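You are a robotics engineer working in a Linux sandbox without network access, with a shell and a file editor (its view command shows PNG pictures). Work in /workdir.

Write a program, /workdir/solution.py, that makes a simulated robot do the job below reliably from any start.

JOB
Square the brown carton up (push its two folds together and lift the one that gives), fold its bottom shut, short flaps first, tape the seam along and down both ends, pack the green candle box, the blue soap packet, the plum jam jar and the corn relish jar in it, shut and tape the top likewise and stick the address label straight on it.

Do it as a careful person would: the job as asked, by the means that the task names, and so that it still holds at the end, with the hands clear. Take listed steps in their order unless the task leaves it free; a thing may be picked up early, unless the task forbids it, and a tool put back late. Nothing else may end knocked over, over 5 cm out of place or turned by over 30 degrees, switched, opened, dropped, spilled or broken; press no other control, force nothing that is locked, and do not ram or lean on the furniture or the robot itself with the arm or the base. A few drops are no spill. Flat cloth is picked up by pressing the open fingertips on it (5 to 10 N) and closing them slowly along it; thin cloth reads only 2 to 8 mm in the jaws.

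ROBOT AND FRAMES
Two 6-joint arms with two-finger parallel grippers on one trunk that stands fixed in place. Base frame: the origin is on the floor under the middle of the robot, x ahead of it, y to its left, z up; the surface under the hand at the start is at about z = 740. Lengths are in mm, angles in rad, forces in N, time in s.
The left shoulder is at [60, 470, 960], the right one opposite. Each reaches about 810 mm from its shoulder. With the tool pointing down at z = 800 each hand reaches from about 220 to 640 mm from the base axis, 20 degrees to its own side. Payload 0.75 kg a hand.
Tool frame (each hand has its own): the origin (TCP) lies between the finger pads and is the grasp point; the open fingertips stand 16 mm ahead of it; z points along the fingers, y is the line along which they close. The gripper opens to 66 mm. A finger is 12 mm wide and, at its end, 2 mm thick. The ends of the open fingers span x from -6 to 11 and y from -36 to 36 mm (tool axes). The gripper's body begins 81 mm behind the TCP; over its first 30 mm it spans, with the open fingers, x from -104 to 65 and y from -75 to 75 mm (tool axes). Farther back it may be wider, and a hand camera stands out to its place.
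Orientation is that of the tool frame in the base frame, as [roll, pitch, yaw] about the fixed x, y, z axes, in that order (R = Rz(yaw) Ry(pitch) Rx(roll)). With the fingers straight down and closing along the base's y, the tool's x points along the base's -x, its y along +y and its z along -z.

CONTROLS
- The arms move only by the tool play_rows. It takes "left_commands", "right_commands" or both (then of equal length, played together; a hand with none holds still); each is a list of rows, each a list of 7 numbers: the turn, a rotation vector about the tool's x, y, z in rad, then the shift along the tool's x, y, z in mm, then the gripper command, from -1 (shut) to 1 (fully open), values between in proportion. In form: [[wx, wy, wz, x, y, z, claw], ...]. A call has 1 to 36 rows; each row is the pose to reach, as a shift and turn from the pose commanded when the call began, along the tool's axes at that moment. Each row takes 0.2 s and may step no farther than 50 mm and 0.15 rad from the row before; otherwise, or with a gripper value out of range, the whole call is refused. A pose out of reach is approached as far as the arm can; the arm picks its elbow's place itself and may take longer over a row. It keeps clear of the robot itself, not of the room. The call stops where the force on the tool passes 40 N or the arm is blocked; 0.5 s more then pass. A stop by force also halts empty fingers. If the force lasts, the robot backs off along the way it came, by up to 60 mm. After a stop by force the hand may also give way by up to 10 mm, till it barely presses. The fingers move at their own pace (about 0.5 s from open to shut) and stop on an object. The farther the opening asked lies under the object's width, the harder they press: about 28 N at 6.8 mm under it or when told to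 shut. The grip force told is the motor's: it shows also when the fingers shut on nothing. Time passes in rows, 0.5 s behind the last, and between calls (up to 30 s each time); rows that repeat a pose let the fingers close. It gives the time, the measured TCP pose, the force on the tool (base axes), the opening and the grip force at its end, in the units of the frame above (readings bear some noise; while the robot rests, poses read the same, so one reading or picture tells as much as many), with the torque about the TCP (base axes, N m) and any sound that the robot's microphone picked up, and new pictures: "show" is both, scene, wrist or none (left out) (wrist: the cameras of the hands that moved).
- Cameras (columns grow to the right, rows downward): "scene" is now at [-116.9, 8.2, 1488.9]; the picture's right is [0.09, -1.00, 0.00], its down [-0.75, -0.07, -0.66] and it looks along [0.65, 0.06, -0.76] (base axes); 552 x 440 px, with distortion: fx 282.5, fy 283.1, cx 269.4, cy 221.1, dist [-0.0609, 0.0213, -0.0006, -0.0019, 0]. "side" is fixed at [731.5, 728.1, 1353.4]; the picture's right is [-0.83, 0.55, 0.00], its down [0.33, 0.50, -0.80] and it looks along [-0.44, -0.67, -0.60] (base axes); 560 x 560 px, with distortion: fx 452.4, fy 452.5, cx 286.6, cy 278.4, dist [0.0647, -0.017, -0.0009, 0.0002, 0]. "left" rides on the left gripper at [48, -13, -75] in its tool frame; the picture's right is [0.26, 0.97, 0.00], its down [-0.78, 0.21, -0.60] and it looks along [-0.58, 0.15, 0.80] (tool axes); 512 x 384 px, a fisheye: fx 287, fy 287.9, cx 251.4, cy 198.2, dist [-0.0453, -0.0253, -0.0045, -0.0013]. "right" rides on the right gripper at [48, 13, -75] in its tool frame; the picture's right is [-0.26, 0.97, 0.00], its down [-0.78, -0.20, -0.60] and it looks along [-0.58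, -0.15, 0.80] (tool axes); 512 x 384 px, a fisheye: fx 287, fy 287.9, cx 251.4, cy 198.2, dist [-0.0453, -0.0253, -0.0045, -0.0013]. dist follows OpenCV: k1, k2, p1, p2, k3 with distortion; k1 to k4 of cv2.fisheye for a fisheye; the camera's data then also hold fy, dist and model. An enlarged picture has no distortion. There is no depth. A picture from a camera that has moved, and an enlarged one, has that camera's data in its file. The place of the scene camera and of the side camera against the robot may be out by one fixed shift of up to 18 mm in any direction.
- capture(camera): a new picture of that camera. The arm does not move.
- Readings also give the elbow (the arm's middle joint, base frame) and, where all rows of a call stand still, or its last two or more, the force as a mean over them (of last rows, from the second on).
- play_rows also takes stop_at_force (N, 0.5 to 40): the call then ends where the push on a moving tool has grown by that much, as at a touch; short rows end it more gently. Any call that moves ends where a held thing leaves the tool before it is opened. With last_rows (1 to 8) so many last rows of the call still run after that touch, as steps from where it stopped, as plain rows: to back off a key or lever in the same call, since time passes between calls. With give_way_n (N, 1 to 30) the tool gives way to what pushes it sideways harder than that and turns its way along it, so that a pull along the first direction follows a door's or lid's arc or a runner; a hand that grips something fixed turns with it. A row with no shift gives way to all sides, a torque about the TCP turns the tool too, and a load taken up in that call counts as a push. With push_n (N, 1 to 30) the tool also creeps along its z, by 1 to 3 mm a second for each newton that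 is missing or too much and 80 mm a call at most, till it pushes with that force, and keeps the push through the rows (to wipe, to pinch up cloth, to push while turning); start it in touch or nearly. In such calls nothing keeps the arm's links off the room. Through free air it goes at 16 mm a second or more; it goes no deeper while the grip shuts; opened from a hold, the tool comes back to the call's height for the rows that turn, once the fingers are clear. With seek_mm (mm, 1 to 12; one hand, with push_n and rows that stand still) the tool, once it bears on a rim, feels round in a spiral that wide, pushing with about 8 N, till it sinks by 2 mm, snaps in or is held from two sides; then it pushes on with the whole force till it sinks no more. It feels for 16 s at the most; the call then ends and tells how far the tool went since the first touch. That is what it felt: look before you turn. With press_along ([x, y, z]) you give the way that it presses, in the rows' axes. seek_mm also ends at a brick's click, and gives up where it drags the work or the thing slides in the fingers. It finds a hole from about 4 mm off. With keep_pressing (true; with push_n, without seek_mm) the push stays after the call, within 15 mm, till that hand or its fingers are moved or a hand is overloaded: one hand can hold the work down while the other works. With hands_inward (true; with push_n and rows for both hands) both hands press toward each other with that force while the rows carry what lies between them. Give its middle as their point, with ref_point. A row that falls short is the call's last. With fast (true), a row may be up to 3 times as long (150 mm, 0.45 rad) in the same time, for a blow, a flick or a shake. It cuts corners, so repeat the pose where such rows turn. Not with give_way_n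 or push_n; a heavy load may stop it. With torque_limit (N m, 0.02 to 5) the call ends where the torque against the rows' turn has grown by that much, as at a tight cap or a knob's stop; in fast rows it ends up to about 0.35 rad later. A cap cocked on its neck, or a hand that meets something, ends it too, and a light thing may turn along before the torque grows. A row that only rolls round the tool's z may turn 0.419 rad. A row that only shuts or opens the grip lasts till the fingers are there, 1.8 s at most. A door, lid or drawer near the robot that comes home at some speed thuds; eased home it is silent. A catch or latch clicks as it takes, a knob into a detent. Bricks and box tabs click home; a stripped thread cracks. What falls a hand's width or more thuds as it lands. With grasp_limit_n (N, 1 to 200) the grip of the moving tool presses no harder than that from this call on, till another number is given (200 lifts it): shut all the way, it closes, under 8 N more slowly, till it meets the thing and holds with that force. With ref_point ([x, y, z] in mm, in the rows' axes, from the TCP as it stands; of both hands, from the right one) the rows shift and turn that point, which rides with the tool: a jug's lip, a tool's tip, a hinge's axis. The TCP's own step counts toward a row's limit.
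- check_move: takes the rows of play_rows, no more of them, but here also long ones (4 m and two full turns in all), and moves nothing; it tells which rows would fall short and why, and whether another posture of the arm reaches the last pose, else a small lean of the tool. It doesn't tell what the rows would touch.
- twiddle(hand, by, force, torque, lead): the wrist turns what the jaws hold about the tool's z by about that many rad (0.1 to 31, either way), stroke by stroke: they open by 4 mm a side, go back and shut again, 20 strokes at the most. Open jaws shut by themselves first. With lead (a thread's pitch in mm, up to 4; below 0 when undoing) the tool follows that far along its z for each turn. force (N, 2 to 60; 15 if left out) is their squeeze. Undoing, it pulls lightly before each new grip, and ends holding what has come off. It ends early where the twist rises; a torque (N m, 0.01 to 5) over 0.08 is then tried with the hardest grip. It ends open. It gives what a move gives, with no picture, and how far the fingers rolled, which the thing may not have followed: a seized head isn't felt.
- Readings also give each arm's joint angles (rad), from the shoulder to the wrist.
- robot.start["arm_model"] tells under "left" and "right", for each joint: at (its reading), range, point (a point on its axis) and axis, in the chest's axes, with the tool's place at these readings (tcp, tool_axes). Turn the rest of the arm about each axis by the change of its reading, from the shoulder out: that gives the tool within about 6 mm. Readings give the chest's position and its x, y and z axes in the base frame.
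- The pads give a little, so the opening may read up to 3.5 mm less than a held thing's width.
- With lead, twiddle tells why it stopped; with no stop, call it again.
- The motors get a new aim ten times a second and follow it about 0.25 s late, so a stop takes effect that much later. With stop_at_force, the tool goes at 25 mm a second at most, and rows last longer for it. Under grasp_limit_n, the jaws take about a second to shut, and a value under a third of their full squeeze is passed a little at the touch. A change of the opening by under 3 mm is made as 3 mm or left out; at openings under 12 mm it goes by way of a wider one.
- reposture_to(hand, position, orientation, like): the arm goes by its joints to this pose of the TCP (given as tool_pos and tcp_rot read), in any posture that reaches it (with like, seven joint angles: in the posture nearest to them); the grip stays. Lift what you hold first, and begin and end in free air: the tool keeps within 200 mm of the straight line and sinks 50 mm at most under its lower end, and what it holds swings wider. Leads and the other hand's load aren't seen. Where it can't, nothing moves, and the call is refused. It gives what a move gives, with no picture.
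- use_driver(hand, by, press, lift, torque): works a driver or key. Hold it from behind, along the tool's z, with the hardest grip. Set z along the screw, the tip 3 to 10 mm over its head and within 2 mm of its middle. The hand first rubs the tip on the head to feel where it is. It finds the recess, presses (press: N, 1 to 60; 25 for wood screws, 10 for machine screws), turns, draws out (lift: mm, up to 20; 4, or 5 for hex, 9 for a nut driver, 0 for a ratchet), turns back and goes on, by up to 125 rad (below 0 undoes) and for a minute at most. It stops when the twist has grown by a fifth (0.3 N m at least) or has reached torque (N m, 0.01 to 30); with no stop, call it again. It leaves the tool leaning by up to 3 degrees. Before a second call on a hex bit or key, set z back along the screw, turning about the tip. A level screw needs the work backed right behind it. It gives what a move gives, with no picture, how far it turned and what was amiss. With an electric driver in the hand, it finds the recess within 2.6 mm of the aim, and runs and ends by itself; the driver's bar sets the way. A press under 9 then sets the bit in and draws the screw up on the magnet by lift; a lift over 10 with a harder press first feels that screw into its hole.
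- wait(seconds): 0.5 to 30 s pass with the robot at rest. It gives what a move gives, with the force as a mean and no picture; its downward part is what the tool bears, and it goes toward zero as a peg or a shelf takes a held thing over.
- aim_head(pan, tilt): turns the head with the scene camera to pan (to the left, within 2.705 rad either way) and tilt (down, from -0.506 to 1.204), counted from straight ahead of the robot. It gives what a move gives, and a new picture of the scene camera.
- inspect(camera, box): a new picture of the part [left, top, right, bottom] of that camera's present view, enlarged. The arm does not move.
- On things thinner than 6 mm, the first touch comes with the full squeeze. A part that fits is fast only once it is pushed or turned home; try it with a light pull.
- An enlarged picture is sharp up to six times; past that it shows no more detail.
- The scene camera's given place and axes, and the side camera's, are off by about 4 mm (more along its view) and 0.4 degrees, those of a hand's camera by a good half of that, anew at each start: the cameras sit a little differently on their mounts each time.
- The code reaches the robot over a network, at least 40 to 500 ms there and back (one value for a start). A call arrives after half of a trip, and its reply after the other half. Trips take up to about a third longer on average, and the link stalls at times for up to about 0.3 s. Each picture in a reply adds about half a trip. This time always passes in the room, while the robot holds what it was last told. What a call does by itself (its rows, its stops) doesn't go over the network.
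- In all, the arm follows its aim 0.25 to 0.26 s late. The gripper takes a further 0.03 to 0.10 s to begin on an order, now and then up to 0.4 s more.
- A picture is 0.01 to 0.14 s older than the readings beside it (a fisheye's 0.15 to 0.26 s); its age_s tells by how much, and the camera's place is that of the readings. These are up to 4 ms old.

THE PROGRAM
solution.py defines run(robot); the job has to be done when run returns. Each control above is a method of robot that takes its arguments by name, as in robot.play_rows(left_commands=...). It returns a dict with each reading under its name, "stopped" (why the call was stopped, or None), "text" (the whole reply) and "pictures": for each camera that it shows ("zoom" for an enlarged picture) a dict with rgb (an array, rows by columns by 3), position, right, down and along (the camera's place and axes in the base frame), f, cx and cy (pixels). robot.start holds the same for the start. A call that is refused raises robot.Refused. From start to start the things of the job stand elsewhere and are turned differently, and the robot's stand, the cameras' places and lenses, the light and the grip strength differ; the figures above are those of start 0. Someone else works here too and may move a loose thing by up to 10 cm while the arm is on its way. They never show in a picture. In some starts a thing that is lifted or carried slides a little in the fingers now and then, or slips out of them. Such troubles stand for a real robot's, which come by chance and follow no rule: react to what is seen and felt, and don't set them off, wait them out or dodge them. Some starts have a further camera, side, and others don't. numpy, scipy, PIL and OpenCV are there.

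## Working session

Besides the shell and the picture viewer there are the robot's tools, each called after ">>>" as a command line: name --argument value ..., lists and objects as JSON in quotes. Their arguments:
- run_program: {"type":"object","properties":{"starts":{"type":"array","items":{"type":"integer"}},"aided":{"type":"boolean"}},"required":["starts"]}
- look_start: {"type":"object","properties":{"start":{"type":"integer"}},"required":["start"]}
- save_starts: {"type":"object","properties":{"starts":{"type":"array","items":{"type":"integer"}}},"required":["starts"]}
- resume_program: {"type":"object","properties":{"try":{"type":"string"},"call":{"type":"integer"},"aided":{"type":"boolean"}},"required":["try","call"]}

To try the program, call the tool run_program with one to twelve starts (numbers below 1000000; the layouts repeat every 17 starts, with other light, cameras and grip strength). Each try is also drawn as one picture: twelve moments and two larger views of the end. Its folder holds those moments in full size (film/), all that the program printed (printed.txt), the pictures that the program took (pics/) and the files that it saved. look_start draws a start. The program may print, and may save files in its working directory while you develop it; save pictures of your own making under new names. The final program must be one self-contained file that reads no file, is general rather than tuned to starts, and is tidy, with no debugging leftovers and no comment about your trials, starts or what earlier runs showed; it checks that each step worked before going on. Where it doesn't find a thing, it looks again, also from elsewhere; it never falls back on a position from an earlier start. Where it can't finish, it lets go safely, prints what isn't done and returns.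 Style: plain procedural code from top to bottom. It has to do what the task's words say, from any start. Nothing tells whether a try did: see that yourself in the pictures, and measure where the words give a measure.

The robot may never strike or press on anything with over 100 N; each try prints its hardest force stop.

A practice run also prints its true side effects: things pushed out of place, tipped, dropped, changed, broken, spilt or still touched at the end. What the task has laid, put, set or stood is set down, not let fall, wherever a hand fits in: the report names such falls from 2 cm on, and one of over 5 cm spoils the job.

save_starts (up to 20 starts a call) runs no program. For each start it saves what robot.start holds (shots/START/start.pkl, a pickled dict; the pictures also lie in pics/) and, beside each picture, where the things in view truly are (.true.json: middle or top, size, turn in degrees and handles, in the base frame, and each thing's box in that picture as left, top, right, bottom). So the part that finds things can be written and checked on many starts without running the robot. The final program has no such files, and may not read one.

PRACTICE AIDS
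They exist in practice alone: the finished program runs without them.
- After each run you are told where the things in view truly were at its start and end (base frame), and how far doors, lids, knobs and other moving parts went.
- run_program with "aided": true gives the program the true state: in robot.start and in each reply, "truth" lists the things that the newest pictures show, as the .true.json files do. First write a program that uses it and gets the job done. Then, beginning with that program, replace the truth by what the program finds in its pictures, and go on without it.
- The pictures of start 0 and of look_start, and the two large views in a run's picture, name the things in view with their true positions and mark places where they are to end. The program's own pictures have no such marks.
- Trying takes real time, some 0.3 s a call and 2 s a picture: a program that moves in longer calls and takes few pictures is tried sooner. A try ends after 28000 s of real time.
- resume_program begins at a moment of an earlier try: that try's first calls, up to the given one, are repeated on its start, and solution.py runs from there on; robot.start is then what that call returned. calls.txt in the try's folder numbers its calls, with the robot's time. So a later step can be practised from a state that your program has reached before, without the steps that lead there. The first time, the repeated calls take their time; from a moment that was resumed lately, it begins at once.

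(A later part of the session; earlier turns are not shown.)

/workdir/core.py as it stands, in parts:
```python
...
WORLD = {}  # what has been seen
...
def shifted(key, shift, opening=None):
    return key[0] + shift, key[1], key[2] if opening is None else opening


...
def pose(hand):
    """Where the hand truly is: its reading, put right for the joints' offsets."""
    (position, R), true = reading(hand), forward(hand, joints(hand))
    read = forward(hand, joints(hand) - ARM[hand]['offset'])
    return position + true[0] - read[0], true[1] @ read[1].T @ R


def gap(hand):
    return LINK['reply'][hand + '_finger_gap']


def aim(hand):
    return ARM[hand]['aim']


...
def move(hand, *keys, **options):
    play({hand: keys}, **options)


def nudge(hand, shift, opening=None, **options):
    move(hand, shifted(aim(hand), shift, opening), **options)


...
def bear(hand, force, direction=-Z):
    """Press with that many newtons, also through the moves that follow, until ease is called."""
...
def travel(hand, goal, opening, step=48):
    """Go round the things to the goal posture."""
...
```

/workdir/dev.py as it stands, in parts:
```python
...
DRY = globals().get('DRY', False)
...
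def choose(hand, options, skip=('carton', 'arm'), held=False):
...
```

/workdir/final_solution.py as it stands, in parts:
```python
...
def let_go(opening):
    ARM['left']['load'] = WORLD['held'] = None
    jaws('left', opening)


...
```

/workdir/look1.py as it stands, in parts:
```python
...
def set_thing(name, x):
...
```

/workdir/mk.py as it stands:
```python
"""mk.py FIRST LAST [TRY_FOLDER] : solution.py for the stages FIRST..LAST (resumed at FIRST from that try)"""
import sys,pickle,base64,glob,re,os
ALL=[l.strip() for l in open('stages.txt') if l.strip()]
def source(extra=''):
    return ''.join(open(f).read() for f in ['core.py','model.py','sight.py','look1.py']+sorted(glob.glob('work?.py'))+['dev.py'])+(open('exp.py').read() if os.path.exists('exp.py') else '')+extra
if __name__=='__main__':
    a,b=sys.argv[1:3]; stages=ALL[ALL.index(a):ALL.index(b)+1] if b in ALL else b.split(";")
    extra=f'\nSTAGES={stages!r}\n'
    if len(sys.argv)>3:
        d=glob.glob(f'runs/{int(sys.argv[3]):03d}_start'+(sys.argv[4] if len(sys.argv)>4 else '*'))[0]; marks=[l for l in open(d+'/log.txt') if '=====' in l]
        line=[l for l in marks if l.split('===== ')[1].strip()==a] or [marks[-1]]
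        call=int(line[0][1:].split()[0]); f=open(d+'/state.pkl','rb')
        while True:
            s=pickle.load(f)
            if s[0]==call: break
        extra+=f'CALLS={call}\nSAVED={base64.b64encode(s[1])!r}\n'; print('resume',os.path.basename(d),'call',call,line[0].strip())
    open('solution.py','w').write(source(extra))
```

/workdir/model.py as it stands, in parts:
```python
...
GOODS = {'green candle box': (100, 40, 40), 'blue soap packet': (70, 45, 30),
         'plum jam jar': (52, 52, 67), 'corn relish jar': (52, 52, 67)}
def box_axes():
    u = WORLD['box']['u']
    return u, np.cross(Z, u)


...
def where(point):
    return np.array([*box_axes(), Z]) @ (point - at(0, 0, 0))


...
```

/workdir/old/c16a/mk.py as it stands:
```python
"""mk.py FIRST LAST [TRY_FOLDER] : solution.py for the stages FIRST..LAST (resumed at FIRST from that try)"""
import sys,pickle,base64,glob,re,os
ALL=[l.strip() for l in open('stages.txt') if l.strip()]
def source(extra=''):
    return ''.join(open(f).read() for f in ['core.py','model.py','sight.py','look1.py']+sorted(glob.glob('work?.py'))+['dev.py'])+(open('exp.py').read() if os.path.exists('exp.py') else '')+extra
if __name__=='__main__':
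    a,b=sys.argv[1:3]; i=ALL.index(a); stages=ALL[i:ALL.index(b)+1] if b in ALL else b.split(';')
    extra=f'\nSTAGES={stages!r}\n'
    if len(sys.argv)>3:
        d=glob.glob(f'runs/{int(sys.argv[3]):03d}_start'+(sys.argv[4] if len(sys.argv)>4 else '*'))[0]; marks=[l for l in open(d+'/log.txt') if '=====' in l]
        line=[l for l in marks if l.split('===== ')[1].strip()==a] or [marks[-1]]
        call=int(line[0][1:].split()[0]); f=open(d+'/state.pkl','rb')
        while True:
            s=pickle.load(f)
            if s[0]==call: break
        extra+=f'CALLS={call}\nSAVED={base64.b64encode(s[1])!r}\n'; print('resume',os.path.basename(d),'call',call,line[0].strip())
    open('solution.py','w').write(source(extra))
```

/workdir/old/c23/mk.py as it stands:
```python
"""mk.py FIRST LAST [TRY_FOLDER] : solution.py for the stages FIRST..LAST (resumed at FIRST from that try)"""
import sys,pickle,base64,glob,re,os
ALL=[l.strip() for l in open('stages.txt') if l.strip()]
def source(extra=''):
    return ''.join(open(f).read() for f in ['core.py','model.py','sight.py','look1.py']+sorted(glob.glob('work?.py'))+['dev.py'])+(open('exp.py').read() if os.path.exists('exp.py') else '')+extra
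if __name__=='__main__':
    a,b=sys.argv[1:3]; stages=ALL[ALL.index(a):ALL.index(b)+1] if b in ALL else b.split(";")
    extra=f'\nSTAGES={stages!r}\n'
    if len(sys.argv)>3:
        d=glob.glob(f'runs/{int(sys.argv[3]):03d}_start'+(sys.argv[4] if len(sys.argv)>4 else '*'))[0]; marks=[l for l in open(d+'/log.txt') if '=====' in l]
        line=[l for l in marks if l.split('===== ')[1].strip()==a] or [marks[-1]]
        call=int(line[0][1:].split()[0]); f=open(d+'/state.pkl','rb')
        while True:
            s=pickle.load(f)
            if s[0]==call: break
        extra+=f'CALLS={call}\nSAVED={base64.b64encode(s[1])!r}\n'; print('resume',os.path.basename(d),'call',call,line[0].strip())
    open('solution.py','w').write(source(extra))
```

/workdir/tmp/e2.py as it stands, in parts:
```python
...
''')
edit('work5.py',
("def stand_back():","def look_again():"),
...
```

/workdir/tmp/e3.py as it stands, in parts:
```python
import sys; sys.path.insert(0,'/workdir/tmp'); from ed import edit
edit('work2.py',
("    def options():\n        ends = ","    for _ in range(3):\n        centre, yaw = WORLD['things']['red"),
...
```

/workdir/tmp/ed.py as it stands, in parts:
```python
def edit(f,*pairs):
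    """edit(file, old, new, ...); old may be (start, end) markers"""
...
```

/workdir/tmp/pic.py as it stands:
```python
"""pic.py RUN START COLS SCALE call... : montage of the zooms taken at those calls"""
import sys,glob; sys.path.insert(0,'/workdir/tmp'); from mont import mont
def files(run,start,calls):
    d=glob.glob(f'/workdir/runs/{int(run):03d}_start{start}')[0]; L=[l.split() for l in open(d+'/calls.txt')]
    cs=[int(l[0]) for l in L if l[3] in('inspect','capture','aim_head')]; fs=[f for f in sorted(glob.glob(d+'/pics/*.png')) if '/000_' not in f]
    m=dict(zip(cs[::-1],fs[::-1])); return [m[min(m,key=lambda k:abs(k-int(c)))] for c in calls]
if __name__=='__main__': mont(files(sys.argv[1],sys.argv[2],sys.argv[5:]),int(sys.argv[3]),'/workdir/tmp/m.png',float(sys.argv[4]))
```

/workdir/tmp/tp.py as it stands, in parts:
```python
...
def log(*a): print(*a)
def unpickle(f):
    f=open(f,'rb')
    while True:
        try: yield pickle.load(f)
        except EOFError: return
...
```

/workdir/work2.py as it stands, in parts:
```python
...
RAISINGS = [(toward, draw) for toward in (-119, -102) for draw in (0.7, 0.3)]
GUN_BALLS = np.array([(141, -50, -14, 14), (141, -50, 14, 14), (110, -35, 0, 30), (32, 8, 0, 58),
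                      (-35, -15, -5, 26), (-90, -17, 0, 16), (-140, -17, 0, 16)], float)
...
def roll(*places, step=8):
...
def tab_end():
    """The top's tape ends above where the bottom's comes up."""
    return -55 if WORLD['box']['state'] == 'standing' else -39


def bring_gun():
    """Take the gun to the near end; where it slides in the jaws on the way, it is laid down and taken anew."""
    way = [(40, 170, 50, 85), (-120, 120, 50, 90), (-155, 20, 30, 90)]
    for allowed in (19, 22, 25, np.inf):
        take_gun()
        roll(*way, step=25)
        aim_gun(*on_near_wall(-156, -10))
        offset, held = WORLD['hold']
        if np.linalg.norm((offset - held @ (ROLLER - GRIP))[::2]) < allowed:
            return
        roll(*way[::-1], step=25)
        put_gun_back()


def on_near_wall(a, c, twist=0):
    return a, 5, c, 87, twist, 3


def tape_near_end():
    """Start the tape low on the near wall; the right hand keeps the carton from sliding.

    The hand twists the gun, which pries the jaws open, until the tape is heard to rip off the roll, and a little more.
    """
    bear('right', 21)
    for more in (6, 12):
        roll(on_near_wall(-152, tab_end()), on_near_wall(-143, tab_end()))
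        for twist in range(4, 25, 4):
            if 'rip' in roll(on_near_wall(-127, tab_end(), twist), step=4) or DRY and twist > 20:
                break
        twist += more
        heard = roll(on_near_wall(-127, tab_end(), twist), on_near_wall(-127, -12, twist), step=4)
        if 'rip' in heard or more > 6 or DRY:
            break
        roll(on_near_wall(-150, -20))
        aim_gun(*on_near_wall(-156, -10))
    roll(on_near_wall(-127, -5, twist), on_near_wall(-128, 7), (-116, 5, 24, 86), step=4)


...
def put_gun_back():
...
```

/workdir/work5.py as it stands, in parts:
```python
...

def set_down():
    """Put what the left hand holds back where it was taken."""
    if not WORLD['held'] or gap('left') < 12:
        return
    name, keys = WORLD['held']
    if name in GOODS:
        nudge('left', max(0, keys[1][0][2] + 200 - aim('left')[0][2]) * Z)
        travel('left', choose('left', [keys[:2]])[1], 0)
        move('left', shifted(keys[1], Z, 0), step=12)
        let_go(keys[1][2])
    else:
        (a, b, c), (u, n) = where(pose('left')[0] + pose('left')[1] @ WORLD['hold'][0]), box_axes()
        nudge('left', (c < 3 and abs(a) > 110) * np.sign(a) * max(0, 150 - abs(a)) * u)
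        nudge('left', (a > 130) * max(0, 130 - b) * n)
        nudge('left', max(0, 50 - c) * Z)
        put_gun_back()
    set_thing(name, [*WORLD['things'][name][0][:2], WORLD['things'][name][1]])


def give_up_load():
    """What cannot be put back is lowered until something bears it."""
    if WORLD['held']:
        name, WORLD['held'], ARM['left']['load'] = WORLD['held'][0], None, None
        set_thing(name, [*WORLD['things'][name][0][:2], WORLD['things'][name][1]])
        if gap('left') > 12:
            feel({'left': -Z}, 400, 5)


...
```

```bash
cd /workdir && export OMP_NUM_THREADS=1; cat tmp/frc.py; cat > tmp/ne.py <<'E'
import glob,sys,re,pickle,numpy as np
exec(open('/workdir/tmp/tp.py').read())
for d in sorted(sum([glob.glob(f'runs/{r}_start*') for r in sys.argv[1:]],[])):
    try: L=open(d+'/log.txt').read().split('\n'); F=dict(unpickle(d+'/forces.pkl'))
    except Exception as e: continue
    for i in [k for k,l in enumerate(L) if '===== tape_near_end' in l]:
        seg=[]
        for l in L[i+1:]:
            if '=====' in l: break
            seg.append(l)
        R=[l for l in seg if ' roller [' in l and 'lag' in l]
        first=[k for k,l in enumerate(R) if 'rip' in l]
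        k=first[0] if first else len(R)-1
        cs=[int(l[1:].split()[0]) for l in R]
        ds=[np.linalg.norm(np.array(F[c]['left'][2])-np.array(F[c]['left'][0])) if 0 else 0 for c in cs if c in F]
        print(d[5:],'top' if '#' in L[i] else 'bot','steps',k if first else 'none',len(R),R[k].split('] ',1)[1][:80] if R else '')
E
python3 tmp/ne.py 108 109 110 111 112 113 114 115 116 | sort -k4,4n | cut -c1-140; grep -h 'TROUBLE' runs/1[01]*_start*/log.txt | grep -E 'tape_near_end|tape_along|tape_far_end' | cut -c1-200
```

```text
"""frc.py RUN START first last"""
import sys,pickle,glob,numpy as np
np.set_printoptions(precision=1,suppress=True,linewidth=200)
d=glob.glob(f'/workdir/runs/{int(sys.argv[1]):03d}_start{sys.argv[2]}')[0]; f=open(d+'/forces.pkl','rb')
while True:
    try: c,r=pickle.load(f)
    except EOFError: break
    if int(sys.argv[3])<=c<=int(sys.argv[4]): print(c,*[f"{h[0]} p={np.array(v[2]).round()} d={v[0][0]-v[2]} F={v[4]}" for h,v in r.items() if len(sys.argv)<6 or h[0]==sys.argv[5]])
116_start134 bot steps none 7    roller [-86.  13. -44.] lag [15, -1, 6] F [10, 4, 6] 26.2 
108_start210 top steps 1 4    roller [-128.    6.  -39.] lag [8, -3, 1] F [8, 5, 6] 22.0 heard: rip
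109_start213 bot steps 1 4    roller [-132.    6.  -52.] lag [11, -2, -2] F [8, 6, 7] 22.0 heard: rip
109_start213 top steps 1 4    roller [-132.    7.  -40.] lag [10, -3, 2] F [10, 6, 8] 22.0 heard: rip
109_start216 bot steps 1 4    roller [-131.    6.  -53.] lag [8, -2, -2] F [8, 6, 7] 21.8 heard: rip
109_start216 top steps 1 4    roller [-130.    7.  -38.] lag [9, -4, 0] F [8, 5, 8] 21.6 heard: rip
109_start218 bot steps 1 4    roller [-134.    4.  -48.] lag [12, -2, -6] F [7, 6, 6] 21.9 heard: rip
109_start218 top steps 1 8    roller [-131.    8.  -37.] lag [9, -4, -1] F [8, 5, 6] 21.9 heard: rip
109_start219 bot steps 1 4    roller [-132.    7.  -52.] lag [9, -2, -3] F [8, 6, 7] 21.8 heard: rip
109_start219 top steps 1 4    roller [-131.   10.  -36.] lag [9, -5, -2] F [9, 5, 8] 21.8 heard: rip
109_start223 bot steps 1 4    roller [-132.    7.  -53.] lag [10, -3, -1] F [7, 6, 7] 21.8 heard: rip
109_start223 top steps 1 4    roller [-131.    8.  -40.] lag [10, -2, 2] F [7, 5, 8] 21.8 heard: rip
109_start230 bot steps 1 4    roller [-129.    4.  -54.] lag [8, 1, 0] F [7, 5, 6] 22.0 heard: rip
112_start121 bot steps 1 4    roller [-130.    7.  -53.] lag [9, -2, -2] F [8, 6, 6] 22.0 heard: rip
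112_start121 top steps 1 4    roller [-132.    5.  -36.] lag [10, -3, -3] F [8, 4, 7] 22.0 heard: rip
112_start124 bot steps 1 4    roller [-131.    6.  -54.] lag [10, -2, 0] F [8, 4, 7] 21.7 heard: rip
112_start124 top steps 1 4    roller [-129.    9.  -36.] lag [8, -4, -2] F [9, 5, 7] 21.7 heard: rip
112_start125 bot steps 1 4    roller [-132.    6.  -53.] lag [10, -2, -2] F [8, 5, 5] 21.9 heard: rip
112_start125 top steps 1 4    roller [-130.    7.  -36.] lag [9, -3, -2] F [8, 5, 7] 21.9 heard: rip
112_start126 top steps 1 13    roller [-126.    6.  -38.] lag [7, 0, 0] F [6, 4, 7] 22.2 heard: rip
112_start128 bot steps 1 4    roller [-131.    7.  -53.] lag [10, -2, -1] F [7, 5, 7] 21.8 heard: rip
112_start129 bot steps 1 4    roller [-132.    8.  -54.] lag [10, -2, 0] F [8, 6, 6] 22.2 heard: rip
112_start129 top steps 1 4    roller [-131.   10.  -37.] lag [10, -5, -2] F [8, 5, 8] 21.8 heard: rip
112_start130 bot steps 1 4    roller [-132.    6.  -52.] lag [9, -2, -2] F [7, 6, 6] 22.0 heard: rip
112_start130 top steps 1 4    roller [-130.    7.  -37.] lag [9, -2, -1] F [8, 4, 7] 21.9 heard: rip
116_start131 bot steps 1 4    roller [-131.    8.  -53.] lag [10, -2, -1] F [9, 5, 6] 22.0 heard: rip
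116_start131 top steps 1 4    roller [-131.    6.  -37.] lag [9, -2, -1] F [7, 4, 7] 21.8 heard: rip
116_start132 bot steps 1 4    roller [-133.    8.  -52.] lag [11, -3, -3] F [7, 5, 5] 21.7 heard: rip
116_start132 top steps 1 4    roller [-135.    7.  -35.] lag [10, -3, -4] F [9, 6, 8] 22.0 heard: rip
116_start136 bot steps 1 4    roller [-127.    7.  -54.] lag [7, -2, 0] F [7, 5, 5] 22.1 heard: rip
116_start136 top steps 1 4    roller [-129.    8.  -35.] lag [6, -4, -3] F [8, 5, 6] 22.1 heard: rip
116_start140 top steps 1 4    roller [-131.    9.  -36.] lag [9, -4, -2] F [7, 5, 7] 21.6 heard: rip
116_start141 top steps 1 4    roller [-129.    9.  -39.] lag [8, -4, 1] F [8, 4, 8] 21.8 heard: rip
116_start144 bot steps 1 4    roller [-133.    8.  -52.] lag [9, -2, -2] F [8, 6, 6] 22.0 heard: rip
116_start144 top steps 1 4    roller [-133.    7.  -38.] lag [11, -3, -1] F [8, 5, 7] 22.0 heard: rip
109_start210 bot steps 2 5    roller [-119.    8.  -49.] lag [8, -2, -3] F [6, 3, 6] 23.2 heard: rip
109_start217 top steps 2 5    roller [-119.    4.  -34.] lag [9, -2, -2] F [8, 4, 7] 23.0 heard: rip
109_start220 bot steps 2 5    roller [-119.    9.  -52.] lag [9, -3, 0] F [8, 5, 7] 22.4 heard: rip
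109_start220 top steps 2 5    roller [-120.    6.  -35.] lag [9, -1, -2] F [7, 5, 8] 22.4 heard: rip
109_start230 top steps 2 5    roller [-114.    8.  -31.] lag [6, -5, -4] F [7, 4, 7] 22.8 heard: rip
112_start122 bot steps 2 5    roller [-115.   11.  -51.] lag [5, -4, -1] F [8, 5, 7] 23.0 heard: rip
112_start123 top steps 2 5    roller [-118.    6.  -35.] lag [8, -2, -2] F [7, 4, 8] 22.3 heard: rip
112_start128 top steps 2 5    roller [-121.    8.  -34.] lag [10, -3, -3] F [8, 5, 8] 22.2 heard: rip
109_start210 top steps 3 6    roller [-106.   10.  -31.] lag [9, -3, -2] F [7, 5, 6] 24.0 heard: rip
109_start217 bot steps 3 6    roller [-107.    5.  -44.] lag [11, 0, -5] F [7, 6, 6] 23.8 heard: rip
109_start217 bot steps 3 6    roller [-107.    6.  -48.] lag [10, -1, -1] F [7, 5, 6] 23.8 heard: rip
109_start224 bot steps 3 6    roller [-102.    9.  -49.] lag [7, -1, 0] F [5, 4, 8] 24.2 heard: rip
109_start224 top steps 3 6    roller [-105.    6.  -31.] lag [8, -2, -2] F [7, 3, 7] 23.9 heard: rip
112_start119 bot steps 3 15    roller [-101.    7.  -49.] lag [8, -1, 0] F [6, 5, 6] 24.3 heard: rip
112_start120 top steps 3 6    roller [-101.    8.  -30.] lag [6, -2, -3] F [5, 2, 7] 24.3 heard: rip
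112_start122 top steps 3 6    roller [-103.   10.  -32.] lag [5, -4, -3] F [5, 3, 8] 23.7 heard: rip
112_start122 top steps 3 6    roller [-107.    7.  -27.] lag [9, -2, -7] F [8, 4, 6] 23.7 heard: rip
116_start133 top steps 3 6    roller [-106.    8.  -30.] lag [7, -3, -4] F [7, 4, 7] 23.9 heard: rip
116_start135 bot steps 3 6    roller [-104.    6.  -47.] lag [7, -1, -2] F [7, 5, 7] 24.2 heard: rip
116_start135 top steps 3 6    roller [-102.    7.  -29.] lag [7, -2, -5] F [7, 4, 6] 24.2 heard: rip
116_start137 bot steps 3 6    roller [-105.    7.  -47.] lag [8, -1, -2] F [7, 3, 8] 24.2 heard: rip
116_start137 top steps 3 15    roller [-104.    9.  -29.] lag [7, -4, -4] F [6, 3, 7] 24.2 heard: rip
116_start139 bot steps 3 6    roller [-107.    7.  -47.] lag [9, 0, -2] F [6, 5, 5] 24.1 heard: rip
116_start139 top steps 3 6    roller [-102.    9.  -28.] lag [5, -4, -5] F [8, 5, 6] 24.4 heard: rip
109_start215 top steps 4 7    roller [-90.   6. -27.] lag [8, -1, -2] F [7, 4, 8] 25.3 heard: rip
109_start231 bot steps 4 7    roller [-91.  12. -44.] lag [7, -2, -1] F [6, 5, 7] 26.0 heard: rip
112_start120 bot steps 4 7    roller [-91.   9. -43.] lag [8, -2, -1] F [6, 4, 7] 25.3 heard: rip
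112_start126 bot steps 4 7    roller [-89.  11. -45.] lag [7, -3, 0] F [6, 4, 7] 25.6 heard: rip
116_start138 top steps 4 7    roller [-88.   7. -25.] lag [7, -2, -4] F [7, 3, 8] 25.4 heard: rip
112_start119 top steps 5 8    roller [-74.   9. -21.] lag [5, -4, -4] F [5, 3, 7] 26.9 heard: rip
109_start215 bot steps 7 9    roller [-58.  16.  12.] lag [10, -2, 1] F [7, 1, 8] 30.6 heard: rip, rip
112_start123 bot steps 7 9    roller [-64.  17.   6.] lag [12, -3, 4] F [8, 1, 9] 28.6 heard: rip
116_start133 bot steps 7 9    roller [-61.  13.  12.] lag [13, -2, 1] F [7, -1, 9] 29.7 heard: rip
116_start138 bot steps 7 9    roller [-56.  17.  10.] lag [10, -2, 3] F [6, 0, 10] 30.4 heard: rip, rip
116_start140 bot steps 7 9    roller [-68.  13.   5.] lag [15, 1, 7] F [8, 2, 8] 28.4 heard: rip
116_start141 bot steps 7 9    roller [-71.  17.  12.] lag [15, -6, 2] F [9, 0, 9] 28.2 heard: rip, rip
[798 1584.7] TROUBLE the right hand cannot reach [467. 122. 967.] seal:2286 tape_seam:1854 g:2415 tape_along:1760 move:282 play:252 commands_for:236
[902 1776.6] TROUBLE the right hand cannot reach [470. 122. 967.] seal:2286 tape_seam:1854 g:2415 tape_along:1760 move:282 play:252 commands_for:236
[570 951.0] TROUBLE the roller felt nothing seal:2306 tape_seam:1885 g:2451 tape_along:1777 press_roller:1729
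[240 470.9] TROUBLE stopped in row 3 (left hand): the arm was blocked; the commanded pose is now the measured one seal:2445 tape_seam:1941 g:2598 tape_near_end:1830 roll:1761 move:282 play:275
```

```bash
cd /workdir && export OMP_NUM_THREADS=1; cat > tmp/sn.py <<'E'
import glob,sys
from collections import Counter
C=Counter()
for d in sorted(sum([glob.glob(f'runs/{r}_start*') for r in sys.argv[1:]],[])):
    try: L=open(d+'/log.txt').read().split('\n')
    except Exception as e: continue
    st=None;n=0;fe=0
    for i,l in enumerate(L):
        if '=====' in l:
            st=l.split('===== ')[1]
            fe+='tape_far_end' in l
        if 'snap' in l and '!!' in l:
            n+=1
            if 'far_end' not in st: print(d[5:],st,l[:60],'|',L[i-1][:80],'|',L[i+1][:80])
            else:
                try: C[round(float(L[i+1].split('roller [')[1].split()[0]),-1)]+=1
                except Exception: print(d[5:],st,l[:60],'|',L[i-1][:80],'|',L[i+1][:80])
    if n!=fe: print('   ',d[5:],'snaps',n,'far ends',fe)
print(C)
E
python3 tmp/sn.py 102 103 104 105 106 107 108 109 110 111 112 113 114 115 116 | cut -c1-260; grep -B3 -A3 snap runs/116_start131/log.txt | cut -c1-150
```

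```text
102_start101 tape_far_end() # [585 1085.1] !! ['heard: snap, rip'] | [584 1085.1]    roller [140.  -6. -42.] lag [-22, -5, -6] F [-8, -3, 0] 22.3 hea | [586 1090.7] !! ['heard: snap']
    102_start101 snaps 3 far ends 2
102_start76 tape_far_end() # [579 999.5] !! ['heard: rip, snap, rip'] | [578 999.5]    roller [140.  -4. -38.] lag [-21, -6, -3] F [-8, -3, -2] 21.8 hea | [580 1004.5] !! ['heard: snap']
    102_start76 snaps 3 far ends 2
102_start87 tape_far_end() # [642 1151.5] !! ['heard: snap, rip, snap, rip'] | [641 1151.5]    roller [138.  -4. -40.] lag [-21, -5, -4] F [-7, -5, -1] 22.0 he | [643 1156.5] !! ['heard: snap']
    102_start87 snaps 3 far ends 2
    102_start88 snaps 3 far ends 2
102_start89 put_gun_back() [649 1297.9] !! ['heard: snap'] | [648 1297.9]    put_gun_back left option 0/4 margin 0.26 q4 0.67 elbow 1.51 {} | [653 1304.2]    held [15. -2. -2.  2. -9.  5.] m 0.54 roller [209. 237.  13.] er
102_start89 put_gun_back() [804 1591.8] !! ['heard: snap'] | [803 1591.8]    put_gun_back left option 0/4 margin 0.26 q4 0.45 elbow 1.83 {} | [808 1598.8]    held [ 15.  -2.  -1.   1. -11.   2.] m 0.56 roller [189. 214.  2
102_start89 put_gun_back() [908 1783.3] !! ['heard: snap'] | [907 1783.3]    put_gun_back left option 0/4 margin 0.26 q4 0.43 elbow 1.82 {} | [909 1787.3]    held [ 16.  -2.  -2.   1. -11.   2.] m 0.57 roller [188. 220.  2
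    102_start89 snaps 6 far ends 3
102_start90 put_gun_back() [410 807.2] !! ['heard: snap'] | [409 807.2]    put_gun_back left option 0/4 margin 0.24 q4 0.38 elbow 1.67 {} | [414 813.5]    held [ 13.   1.  -8.   3. -10.   7.] m 0.60 roller [336. 191.  20
    105_start89 snaps 1 far ends 2
106_start105 tape_far_end() # [545 1013.0] !! ['heard: rip, snap, rip'] | [544 1013.0]    roller [137.  -6. -35.] lag [-19, -4, -6] F [-7, -3, 0] 21.8 hea | [546 1018.1] !! ['heard: snap']
    106_start105 snaps 3 far ends 2
106_start89 tape_far_end() # [551 1133.7] !! ['heard: snap, rip'] | [550 1133.7]    roller [139.  -5. -41.] lag [-21, -5, -7] F [-6, -4, 0] 22.4 hea | [552 1139.1] !! ['heard: snap']
    106_start89 snaps 3 far ends 2
107_start211 tape_near_end() # [539 923.6] !! ['heard: snap, rip, rip'] | [538 923.6]    tape_near_end option: check [-116.    5.   24.] margin 0.73 q4 0. | [539 927.4]    roller [-116.    5.   27.] lag [0, -2, -3] F [5, 6, 5] 23.2 heard
107_start211 tape_along() # [573 953.8] !! ['heard: snap'] | [570 951.0] TROUBLE the roller felt nothing seal:2306 tape_seam:1885 g:2451 tape | [575 957.2] ===== put_gun_back() #
    107_start211 snaps 5 far ends 2
109_start210 tape_far_end() # [556 1094.4] !! ['heard: snap, rip'] | [555 1094.4]    roller [137.  -4. -39.] lag [-21, -6, -5] F [-6, -5, -1] 21.6 he | [557 1099.6] !! ['heard: snap']
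    109_start210 snaps 3 far ends 2
109_start215 tape_far_end() # [548 922.1] !! ['heard: snap, rip'] | [547 922.1]    roller [136.  -5. -40.] lag [-18, -3, -4] F [-6, -4, 0] 22.7 hear | [549 927.3] !! ['heard: snap']
    109_start215 snaps 3 far ends 2
109_start217 tape_along() [272 470.4] !! ['heard: snap'] | [271 470.4]    roller [-10.   2.   7.] lag [4, -3, -21] F [2, 5, -3] 21.8  | [272 472.1]    roller [-7.  7. 28.] lag [2, 0, -2] F [1, 0, 8] 21.8 heard: snap
109_start217 tape_far_end() # [703 1274.6] !! ['heard: snap, rip, snap, rip'] | [702 1274.6]    roller [133.  -2. -40.] lag [-21, -6, -5] F [-5, -5, 0] 22.1 hea | [704 1280.0] !! ['heard: snap']
    109_start217 snaps 5 far ends 3
109_start218 tape_near_end() # [498 1010.0] !! ['heard: snap'] | [497 1010.0]    held [ 2.  0.  3. -1. -4. -0.] m 0.72 roller [-155.    5.  -11.] | [498 1012.7]    roller [-144.    4.  -38.] lag [1, -1, -1] F [4, 6, 7] 21.6 hear
    109_start218 snaps 3 far ends 2
109_start224 tape_far_end() # [547 956.0] !! ['heard: snap, rip'] | [546 956.0]    roller [140.  -4. -36.] lag [-22, -8, -9] F [-8, -3, -1] 22.0 hea | [548 961.0] !! ['heard: snap']
    109_start224 snaps 3 far ends 2
109_start230 tape_far_end() # [566 1104.4] !! ['heard: rip, snap, rip'] | [565 1104.4]    roller [133.  -4. -37.] lag [-20, -5, -5] F [-7, -4, 0] 22.0 hea | [567 1109.8] !! ['heard: snap']
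    109_start230 snaps 3 far ends 2
    112_start119 snaps 3 far ends 2
112_start120 tape_far_end() # [649 1287.0] !! ['heard: snap, rip'] | [648 1287.0]    roller [137.  -4. -36.] lag [-20, -6, -7] F [-7, -3, 0] 22.1 hea | [650 1292.1] !! ['heard: snap']
    112_start120 snaps 3 far ends 2
112_start122 put_gun_back() # [648 1371.6] !! ['heard: snap'] | [647 1371.6]    put_gun_back left option 0/4 margin 0.10 q4 0.78 elbow 1.08 {} | [651 1375.6]    held [ 8. -1. -3.  0. -4. -5.] m 0.55 roller [257.  55. 103.] er
    112_start122 snaps 5 far ends 3
    112_start126 snaps 3 far ends 2
116_start133 tape_far_end() # [535 973.5] !! ['heard: snap, rip'] | [534 973.5]    roller [139.  -3. -38.] lag [-21, -7, -4] F [-5, -4, 0] 22.1 hear | [536 978.5] !! ['heard: snap']
    116_start133 snaps 3 far ends 2
    116_start137 snaps 3 far ends 2
116_start138 tape_far_end() # [568 1147.0] !! ['heard: snap, rip'] | [567 1147.0]    roller [136.  -3. -38.] lag [-18, -6, -5] F [-6, -5, 0] 22.2 hea | [569 1152.5] !! ['heard: snap']
    116_start138 snaps 4 far ends 2
116_start139 tape_far_end() # [617 1120.7] !! ['heard: snap, rip'] | [616 1120.7]    roller [139.  -5. -39.] lag [-20, -5, -7] F [-8, -3, 0] 22.2 hea | [618 1126.0] !! ['heard: snap']
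    116_start139 snaps 3 far ends 2
Counter({120.0: 85, 130.0: 34, 160.0: 14, 110.0: 5, 140.0: 3, 170.0: 1})
[253 438.7]    roller [135.   3. -17.] lag [-18, -10, 0] F [-12, 5, 8] 21.8 
[254 438.7] !! ['heard: rip, rip']
[254 441.6]    roller [135.   1. -54.] lag [-18, -9, -3] F [-5, -4, 1] 21.8 heard: rip, rip
[256 446.6] !! ['heard: snap']
[256 451.7]    roller [126.   1. -42.] lag [-12, -5, -2] F [-9, 4, 6] 23.2 heard: snap
[257 454.7]    roller [163.  32.  48.] lag [0, -1, 3] F [0, 0, 8] 23.0 
[258 455.9] ===== put_gun_back()
[258 455.9]    put_gun_back left option 0/4 margin 0.16 q4 0.63 elbow 1.34 {}
--
[507 913.4] !! ['heard: rip']
[507 915.4]    roller [136.  -3. -39.] lag [-21, -7, -4] F [-8, -3, 0] 21.8 heard: rip
[508 915.4] !! ['heard: rip']
[509 920.6] !! ['heard: rip, rip, snap']
[509 925.6]    roller [123.   0. -27.] lag [-12, -4, -1] F [-8, 5, 8] 23.4 heard: ripheard: rip, rip, snap
[510 928.6]    roller [164.  30.  50.] lag [0, 0, 0] F [-2, 6, 6] 23.4 
[511 929.9] ===== put_gun_back() #
[511 929.9]    put_gun_back left option 0/4 margin 0.16 q4 0.84 elbow 1.35 {}
```

```bash
cd /workdir && export OMP_NUM_THREADS=1; python3 -c "
from PIL import Image
import glob
a=Image.open('runs/116_start134/film/09_467s.png'); print(a.size)
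fs=sorted(glob.glob('runs/116_start134/pics/*.png')); print([f.split('/')[-1] for f in fs][-90:-50])
"; python3 tmp/pic.py 116 134 2 1 230 250
```

```text
(640, 400)
['007_zoom.png', '008_zoom.png', '009_zoom.png', '010_zoom.png', '014_left.png', '018_left.png', '024_left.png', '028_left.png', '032_left.png', '039_right.png', '043_right.png', '049_right.png', '053_right.png', '057_right.png', '061_zoom.png', '062_zoom.png', '064_zoom.png', '065_zoom.png', '066_zoom.png', '070_left.png', '080_zoom.png', '095_zoom.png', '100_zoom.png', '128_zoom.png', '137_zoom.png', '143_zoom.png', '146_zoom.png', '148_zoom.png', '151_zoom.png', '157_zoom.png', '159_zoom.png', '163_zoom.png', '175_zoom.png', '179_zoom.png', '181_zoom.png', '188_zoom.png', '190_zoom.png', '197_zoom.png', '202_zoom.png', '213_zoom.png']
```

View /workdir/tmp/m.png

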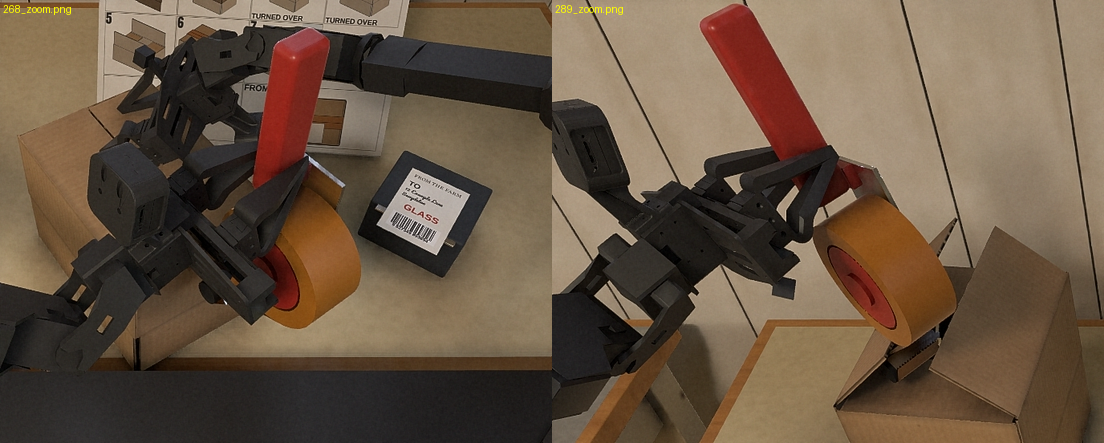

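```bash
cd /workdir && export OMP_NUM_THREADS=1; mkdir -p old/c24 && cp core.py model.py sight.py look1.py work?.py dev.py old/c24/ && python3 - <<'E'
exec(open('tmp/ed.py').read())
edit('work2.py',
"""GUN_BALLS = np.array([(141""", """WAY_TO_NEAR_END = [(40, 170, 50, 85), (-120, 120, 50, 90), (-155, 20, 30, 90)]
GUN_BALLS = np.array([(141""",
"""    way = [(40, 170, 50, 85), (-120, 120, 50, 90), (-155, 20, 30, 90)]
""", "",
"roll(*way, step=25)", "roll(*WAY_TO_NEAR_END, step=25)",
"roll(*way[::-1], step=25)", "roll(*WAY_TO_NEAR_END[::-1], step=25)",
"""    bear('right', 21)
    for more in (6, 12):
        roll(on_near_wall(-152, tab_end()), on_near_wall(-143, tab_end()))
        for twist in range(4, 25, 4):
            if 'rip' in roll(on_near_wall(-127, tab_end(), twist), step=4) or DRY and twist > 20:
                break
        twist += more
        heard = roll(on_near_wall(-127, tab_end(), twist), on_near_wall(-127, -12, twist), step=4)
""",
"""    bear('right', 21)
    low = max(tab_end(), -46)
    for more in (6, 12):
        roll(on_near_wall(-152, low), on_near_wall(-143, low))
        for twist in range(4, 25, 4):
            if 'rip' in roll(on_near_wall(-127, low, twist), step=4) or DRY and twist > 20:
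                break
        twist += more
        heard = roll(on_near_wall(-127, low, twist), on_near_wall(-127, -12, twist), step=4)
""")
edit('work5.py',
('def set_down():', 'def give_up_load'),
'''def draw_gun_clear():
    """Flaps that no tape holds yet spring up, so from the near end the gun goes round the carton."""
    position, R = pose('left')
    (a, b, c), (u, n) = where(position + R @ WORLD['hold'][0]), box_axes()
    if where(position)[0] < -100 and b < 100:
        roll(on_near_wall(-152, min(c, 30)), *WAY_TO_NEAR_END[::-1], step=15)
    else:
        nudge('left', (c < 3 and a > 110) * max(0, 150 - a) * u)
        nudge('left', (a > 130) * max(0, 130 - b) * n)
        nudge('left', max(0, 50 - c) * Z)


def set_down():
    """Put what the left hand holds back where it was taken."""
    if not WORLD['held'] or gap('left') < 12:
        return
    name, keys = WORLD['held']
    if name in GOODS:
        nudge('left', max(0, keys[1][0][2] + 200 - aim('left')[0][2]) * Z)
        travel('left', choose('left', [keys[:2]])[1], 0)
        move('left', shifted(keys[1], Z, 0), step=12)
        let_go(keys[1][2])
    else:
        draw_gun_clear()
        put_gun_back()
    set_thing(name, [*WORLD['things'][name][0][:2], WORLD['things'][name][1]])


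''')
E
grep -n "def give_up_load" -B4 -A3 work5.py; cat tmp/ed.py; sed -n 1,230p work1.py
```

```text
29-        put_gun_back()
30-    set_thing(name, [*WORLD['things'][name][0][:2], WORLD['things'][name][1]])
31-
32-
33:def give_up_load():
34-    """What cannot be put back is lowered until something bears it."""
35-    if WORLD['held']:
36-        name, WORLD['held'], ARM['left']['load'] = WORLD['held'][0], None, None
def edit(f,*pairs):
    """edit(file, old, new, ...); old may be (start, end) markers"""
    s=open(f).read()
    for a,b in zip(pairs[::2],pairs[1::2]):
        if isinstance(a,tuple):
            i=s.index(a[0]); j=s.index(a[1],i) if a[1] else len(s); s=s[:i]+b+s[j:]
        else:
            assert s.count(a)==1,(f,a,s.count(a)); s=s.replace(a,b)
    open(f,'w').write(s)


# ------------------------------------------------- squaring and standing up

STATION_YAW = 35.0


def left_fold(wall, share):
    """Where the left fold is; once the carton is half open, it comes that share of the way to the right one."""
    box = WORLD['box']
    come = share * SHORT * np.diff(np.interp([box['wall'], wall], [48, 88], [0, 1]))[0]
    return box['middle'] + ((LONG + SHORT * cosd(box['wall'])) / 2 - come) * box['u']


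def left_fold_keys(walls, share, swing, tilt, offset):
    """The edge of the shut left fingertips is at the left fold, which stays on the table."""
    u, n = box_axes()
    keys = []
    for wall in walls:
        point = left_fold(wall, share) + u + offset * n + np.interp(wall, [40, 52, 88], [5, 8.5, 11]) * Z
        R = turn(u, -tilt) @ turn(Z, swing) @ leaning(-u, max(19, wall - 56))
        keys.append((point - R @ [11, 0, 16], R, 0))
    return keys


def right_fold_keys(walls, share, offset, flip):
    """The outer right fingertip sits in the groove of the right fold and leads it along its arc.

    From square on, the inner fingertip presses on top and the outer one lies behind the wall.
    """
    u, n = box_axes()

    def key(wall, radius, inward, up, lean, opening, finger):
        along = inward - LONG - 1 - radius * cosd(wall)
        point = left_fold(wall, share) + along * u + offset * n + (4.5 + radius * sind(wall) + up) * Z
        return tips_at(point, axes(u * sind(lean) - Z * cosd(lean), flip * u), opening, finger * flip)

    keys = []
    for wall in walls:
        if wall <= 88:
            keys.append(key(wall, SHORT - np.interp(wall, [30, 80], [0, 6]), 0, 0,
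                            np.interp(wall, [20, 60], [15, 12]), 54, -1))
        elif wall <= 90:
            keys.append(key(88, SHORT, 45, -3, 0, 44 if wall == 89 else OPEN, 1))
        elif wall == 91:
            keys.append(key(88, SHORT, 50, -3, 25, OPEN, 1))
        else:
            keys.append(key(wall, SHORT, 55 - 28 * np.tan(np.radians(wall - 90)), -3, 25, OPEN, 1))
    return keys


def fold_path(hand, walls, way):
    """From above the table beside the fold, then along its arc."""
    keys = (left_fold_keys if hand == 'left' else right_fold_keys)(np.maximum(walls, WORLD['box']['wall']), *way)
    out = 12 * SIDE[hand] * box_axes()[0]
    return [shifted(keys[0], out + 50 * Z), shifted(keys[0], out + 8 * Z), *keys,
            shifted(keys[-1], out + 10 * Z), shifted(keys[-1], 2 * out + 45 * Z)]


def fold_ways():
    """How each hand is best turned to its fold, and how the two share the way."""
    def best(hand, ways, walls):
        return ways[choose(hand, [fold_path(hand, walls, way) for way in ways])[0]]

    walls = [2, 8, 30, 60, 88, 91, 128]
    offset = best('right', [(0.4, offset, flip) for offset in (0, 20, -20, 35) for flip in (1, -1)], walls)[1]
    left = best('left', [(share, swing, tilt, across) for swing in (0, -20, 20) for tilt in (0, 20, 35)
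                         for share in (0.8, 0.4, 0) for across in (0, 35, -25) if abs(across - offset) < 50],
                [2, 30, 55, 70, 88])
    return {'left': left, 'right': best('right', [(left[0], offset, flip) for flip in (1, -1)], walls)}


def press_folds(force):
    for hand in HANDS:
        ARM[hand]['force'] = -force * SIDE[hand] * WORLD['box']['u']


def span():
    return np.linalg.norm(pose('left')[0] - pose('right')[0])


def leave_folds():
    u = WORLD['box']['u']
    ease(*HANDS)
    play({h: [shifted(aim(h), 14 * SIDE[h] * u + up * Z) for up in (4, 50)] for h in HANDS}, step=12)
    look_at_carton()


def free_carton():
    """Two fingertips slide the flat carton out from under the robot's stand and away from the feeder."""
    def options():
        keys = [tips_at(WORLD['box']['middle'] - a * u + 10 * Z, leaning(heading(yaw), 0, flip), 50)
                for a in (70, 110, 30) for yaw in (50, 90, 10) for flip in (-1, 1)]
        return [[shifted(k, 50 * Z), shifted(k, 9 * Z), k, shifted(k, way), shifted(k, way + 50 * Z)] for k in keys]

    for _ in range(4):
        u, n = box_axes()
        ahead = 205 - WORLD['box']['middle'][0] + (LONG + SHORT) / 2 * abs(u[0]) + (HIGH / 2 + FLAP) * abs(n[0])
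        low = [shifted(key, -10 * Z) for key in fold_path('right', [2, 8, 30], fold_ways()['right'])]
        aside = 18 - room_along('right', low, 'feeder')
        if max(ahead, aside) < 10:
            return
        way = (ahead > 0) * (ahead + 10) * X + (aside > 0) * (aside + 20) * u
        log('   option: drag', way)
        keys = approach({'right': options}, look_at_carton)['right']
        move('right', keys[1], step=20)
        feel({'right': -Z}, 30)
        bear('right', 11)
        nudge('right', way, step=7)
        note('dragged')
        ease('right')
        move('right', keys[-1])
        set_box(middle=WORLD['box']['middle'] + way)
        look_at_carton()


def lift_fold(ways, walls, height):
    """The left fingertips stand on the table; the right one pushes the carton against them and lifts.

    If the carton opens, this returns each hand's keys for the angles in walls, put right by what was felt.
    """
    keys = approach({h: lambda h=h: [fold_path(h, walls[h], ways[h])] for h in HANDS}, look_at_carton)
    u = WORLD['box']['u']
    play({h: k[1:2] for h, k in keys.items()}, step=20)
    if not feel({h: -Z for h in HANDS}, 39):
        raise Trouble('the hands do not feel the table')
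    level = pose('right')[0][2] + height
    log('touch', *[(pose(h)[0] - keys[h][2][0])[2].round(1) for h in HANDS])
    if (pose('right')[0] - keys['right'][2][0])[2] > -1:
        WORLD['blocks']['feeder'][1][:] += 10
        raise Trouble('the right hand has met something above the table')
    for along in (0, 7, 7):
        nudge('right', along * u + np.clip(level - pose('right')[0][2], -2, 2 if along else height) * Z, step=5)
    if not feel({'right': u}, 36):
        return None
    for force in (10, 20):
        press_folds(force)
        play({h: [aim(h)] for h in HANDS})
    note(f"squeezed at {pose('right')[0][2] - level + height:.1f}")
    keys = {h: [shifted(key, aim(h)[0] - k[2][0]) for key in k[2:]] for h, k in keys.items()}
    before = span()
    move('right', *keys['right'][1:3], step=8)
    press_folds(13)
    play({'left': [aim('left')], 'right': keys['right'][3:7]}, step=12)
    note(f'lifted {span() - before:.1f}'); peek()
    if -26 < span() - before < -6 and lag('left', Z) > -5 and (push('right', u) > 4 or DRY):
        return keys
    ease(*HANDS)
    play({'left': [aim('left')], 'right': keys['right'][5::-1]}, step=12)
    return None


def catch_fold(ways, walls):
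    """Take both folds of a carton that has sunk back half way."""
    keys = approach({h: lambda h=h: [fold_path(h, walls[h], ways[h])] for h in HANDS}, look_at_carton)
    play({h: k[1:2] for h, k in keys.items()}, step=20)
    feel({'left': -Z}, 39)
    keys['left'] = [shifted(key, (pose('left')[0] - keys['left'][2][0] + 4) * Z) for key in keys['left']]
    play({h: k[2:3] for h, k in keys.items()}, step=6)
    press_folds(8)
    play({h: k[2:9] for h, k in keys.items()}, step=12)
    return {h: k[2:] for h, k in keys.items()}


def step_behind_wall(keys):
    """The inner right fingertip holds the upper wall while the outer one steps over the edge."""
    for _ in range(3):
        move('right', keys[0], step=8, bend=4)
        bear('right', 10)
        move('right', *keys[1:3], step=12)
        move('right', *keys[3:], step=8, bend=4)
        note('stepped')
        if lag('right', -Z) < 22:
            break
    bear('right', 14)
    note('caged'); peek()
    if not -15 < lag('right', -Z) < 22:
        raise Trouble('the fingertip is not behind the wall')


def square_up():
    """Push the folds together and lift the right one; bend the walls past square to set them."""
    rise = [2, *range(8, 89, 4)]
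    walls = {'left': rise, 'right': [*rise, 89, 90, 90, 91, *range(92, 129, 4), *range(124, 99, -4)]}
    for height in (9, 10.5, 7.5, 12, 6, 9):
        ways = fold_ways()
        keys = lift_fold(ways, walls, height) if WORLD['box']['wall'] < 8 else catch_fold(ways, walls)
        if keys:
            break
        leave_folds()
    else:
        raise Trouble('no fold gives')
    square, u = len(rise), WORLD['box']['u']
    for force, first, last in ((10, 7, 12), (6, 12, 17), (3, 17, square)):
        press_folds(force)
        play({h: k[first:last] for h, k in keys.items()}, step=14)
        note('arc')
    ease('right')
    step_behind_wall(keys['right'][square:square + 6])
    set_box(middle=left_fold(88, ways['left'][0]) - (LONG / 2 - 12 + SHORT / 2 * cosd(112)) * u, wall=112)
    ease('left')
    move('left', *keys['left'][-2:])
    park('left')
    for first in (square + 6, square + 10):
        move('right', *keys['right'][first:first + 4], step=12)
        bear('right', 12)
        note('bent'); peek()
    move('right', *keys['right'][square + 14:-2], step=12)
    look_at_carton(walls=(0, -20, 20, -45, -70))
    if WORLD['box']['wall'] < 80:
        raise Trouble('the carton did not open')


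def upper_wall():
    """The middle of the lying carton's upper wall."""
    box = WORLD['box']
    return (box['middle'] - SHORT / 2 * cosd(box['wall']) * box['u']
            + (SHORT * sind(box['wall']) + 1.5 * CARD) * Z)


def carrying_keys(slant, offset, delay, flip):
    """Pinch the upper bottom flap, then carry the carton, bottom up, to the station."""
    u, n = box_axes()
    start, goal = upper_wall(), WORLD['station']

    def key(wall, M, bent, opening):
        flap, normal = M @ [0, cosd(bent), sind(bent)], M @ [0, -sind(bent), cosd(bent)]
        point = wall + M @ [offset, HIGH / 2, 0] + (FLAP - 17) * flap
        return point, axes(M[:, 0] * sind(slant) - flap * cosd(slant), flip * normal), opening
```

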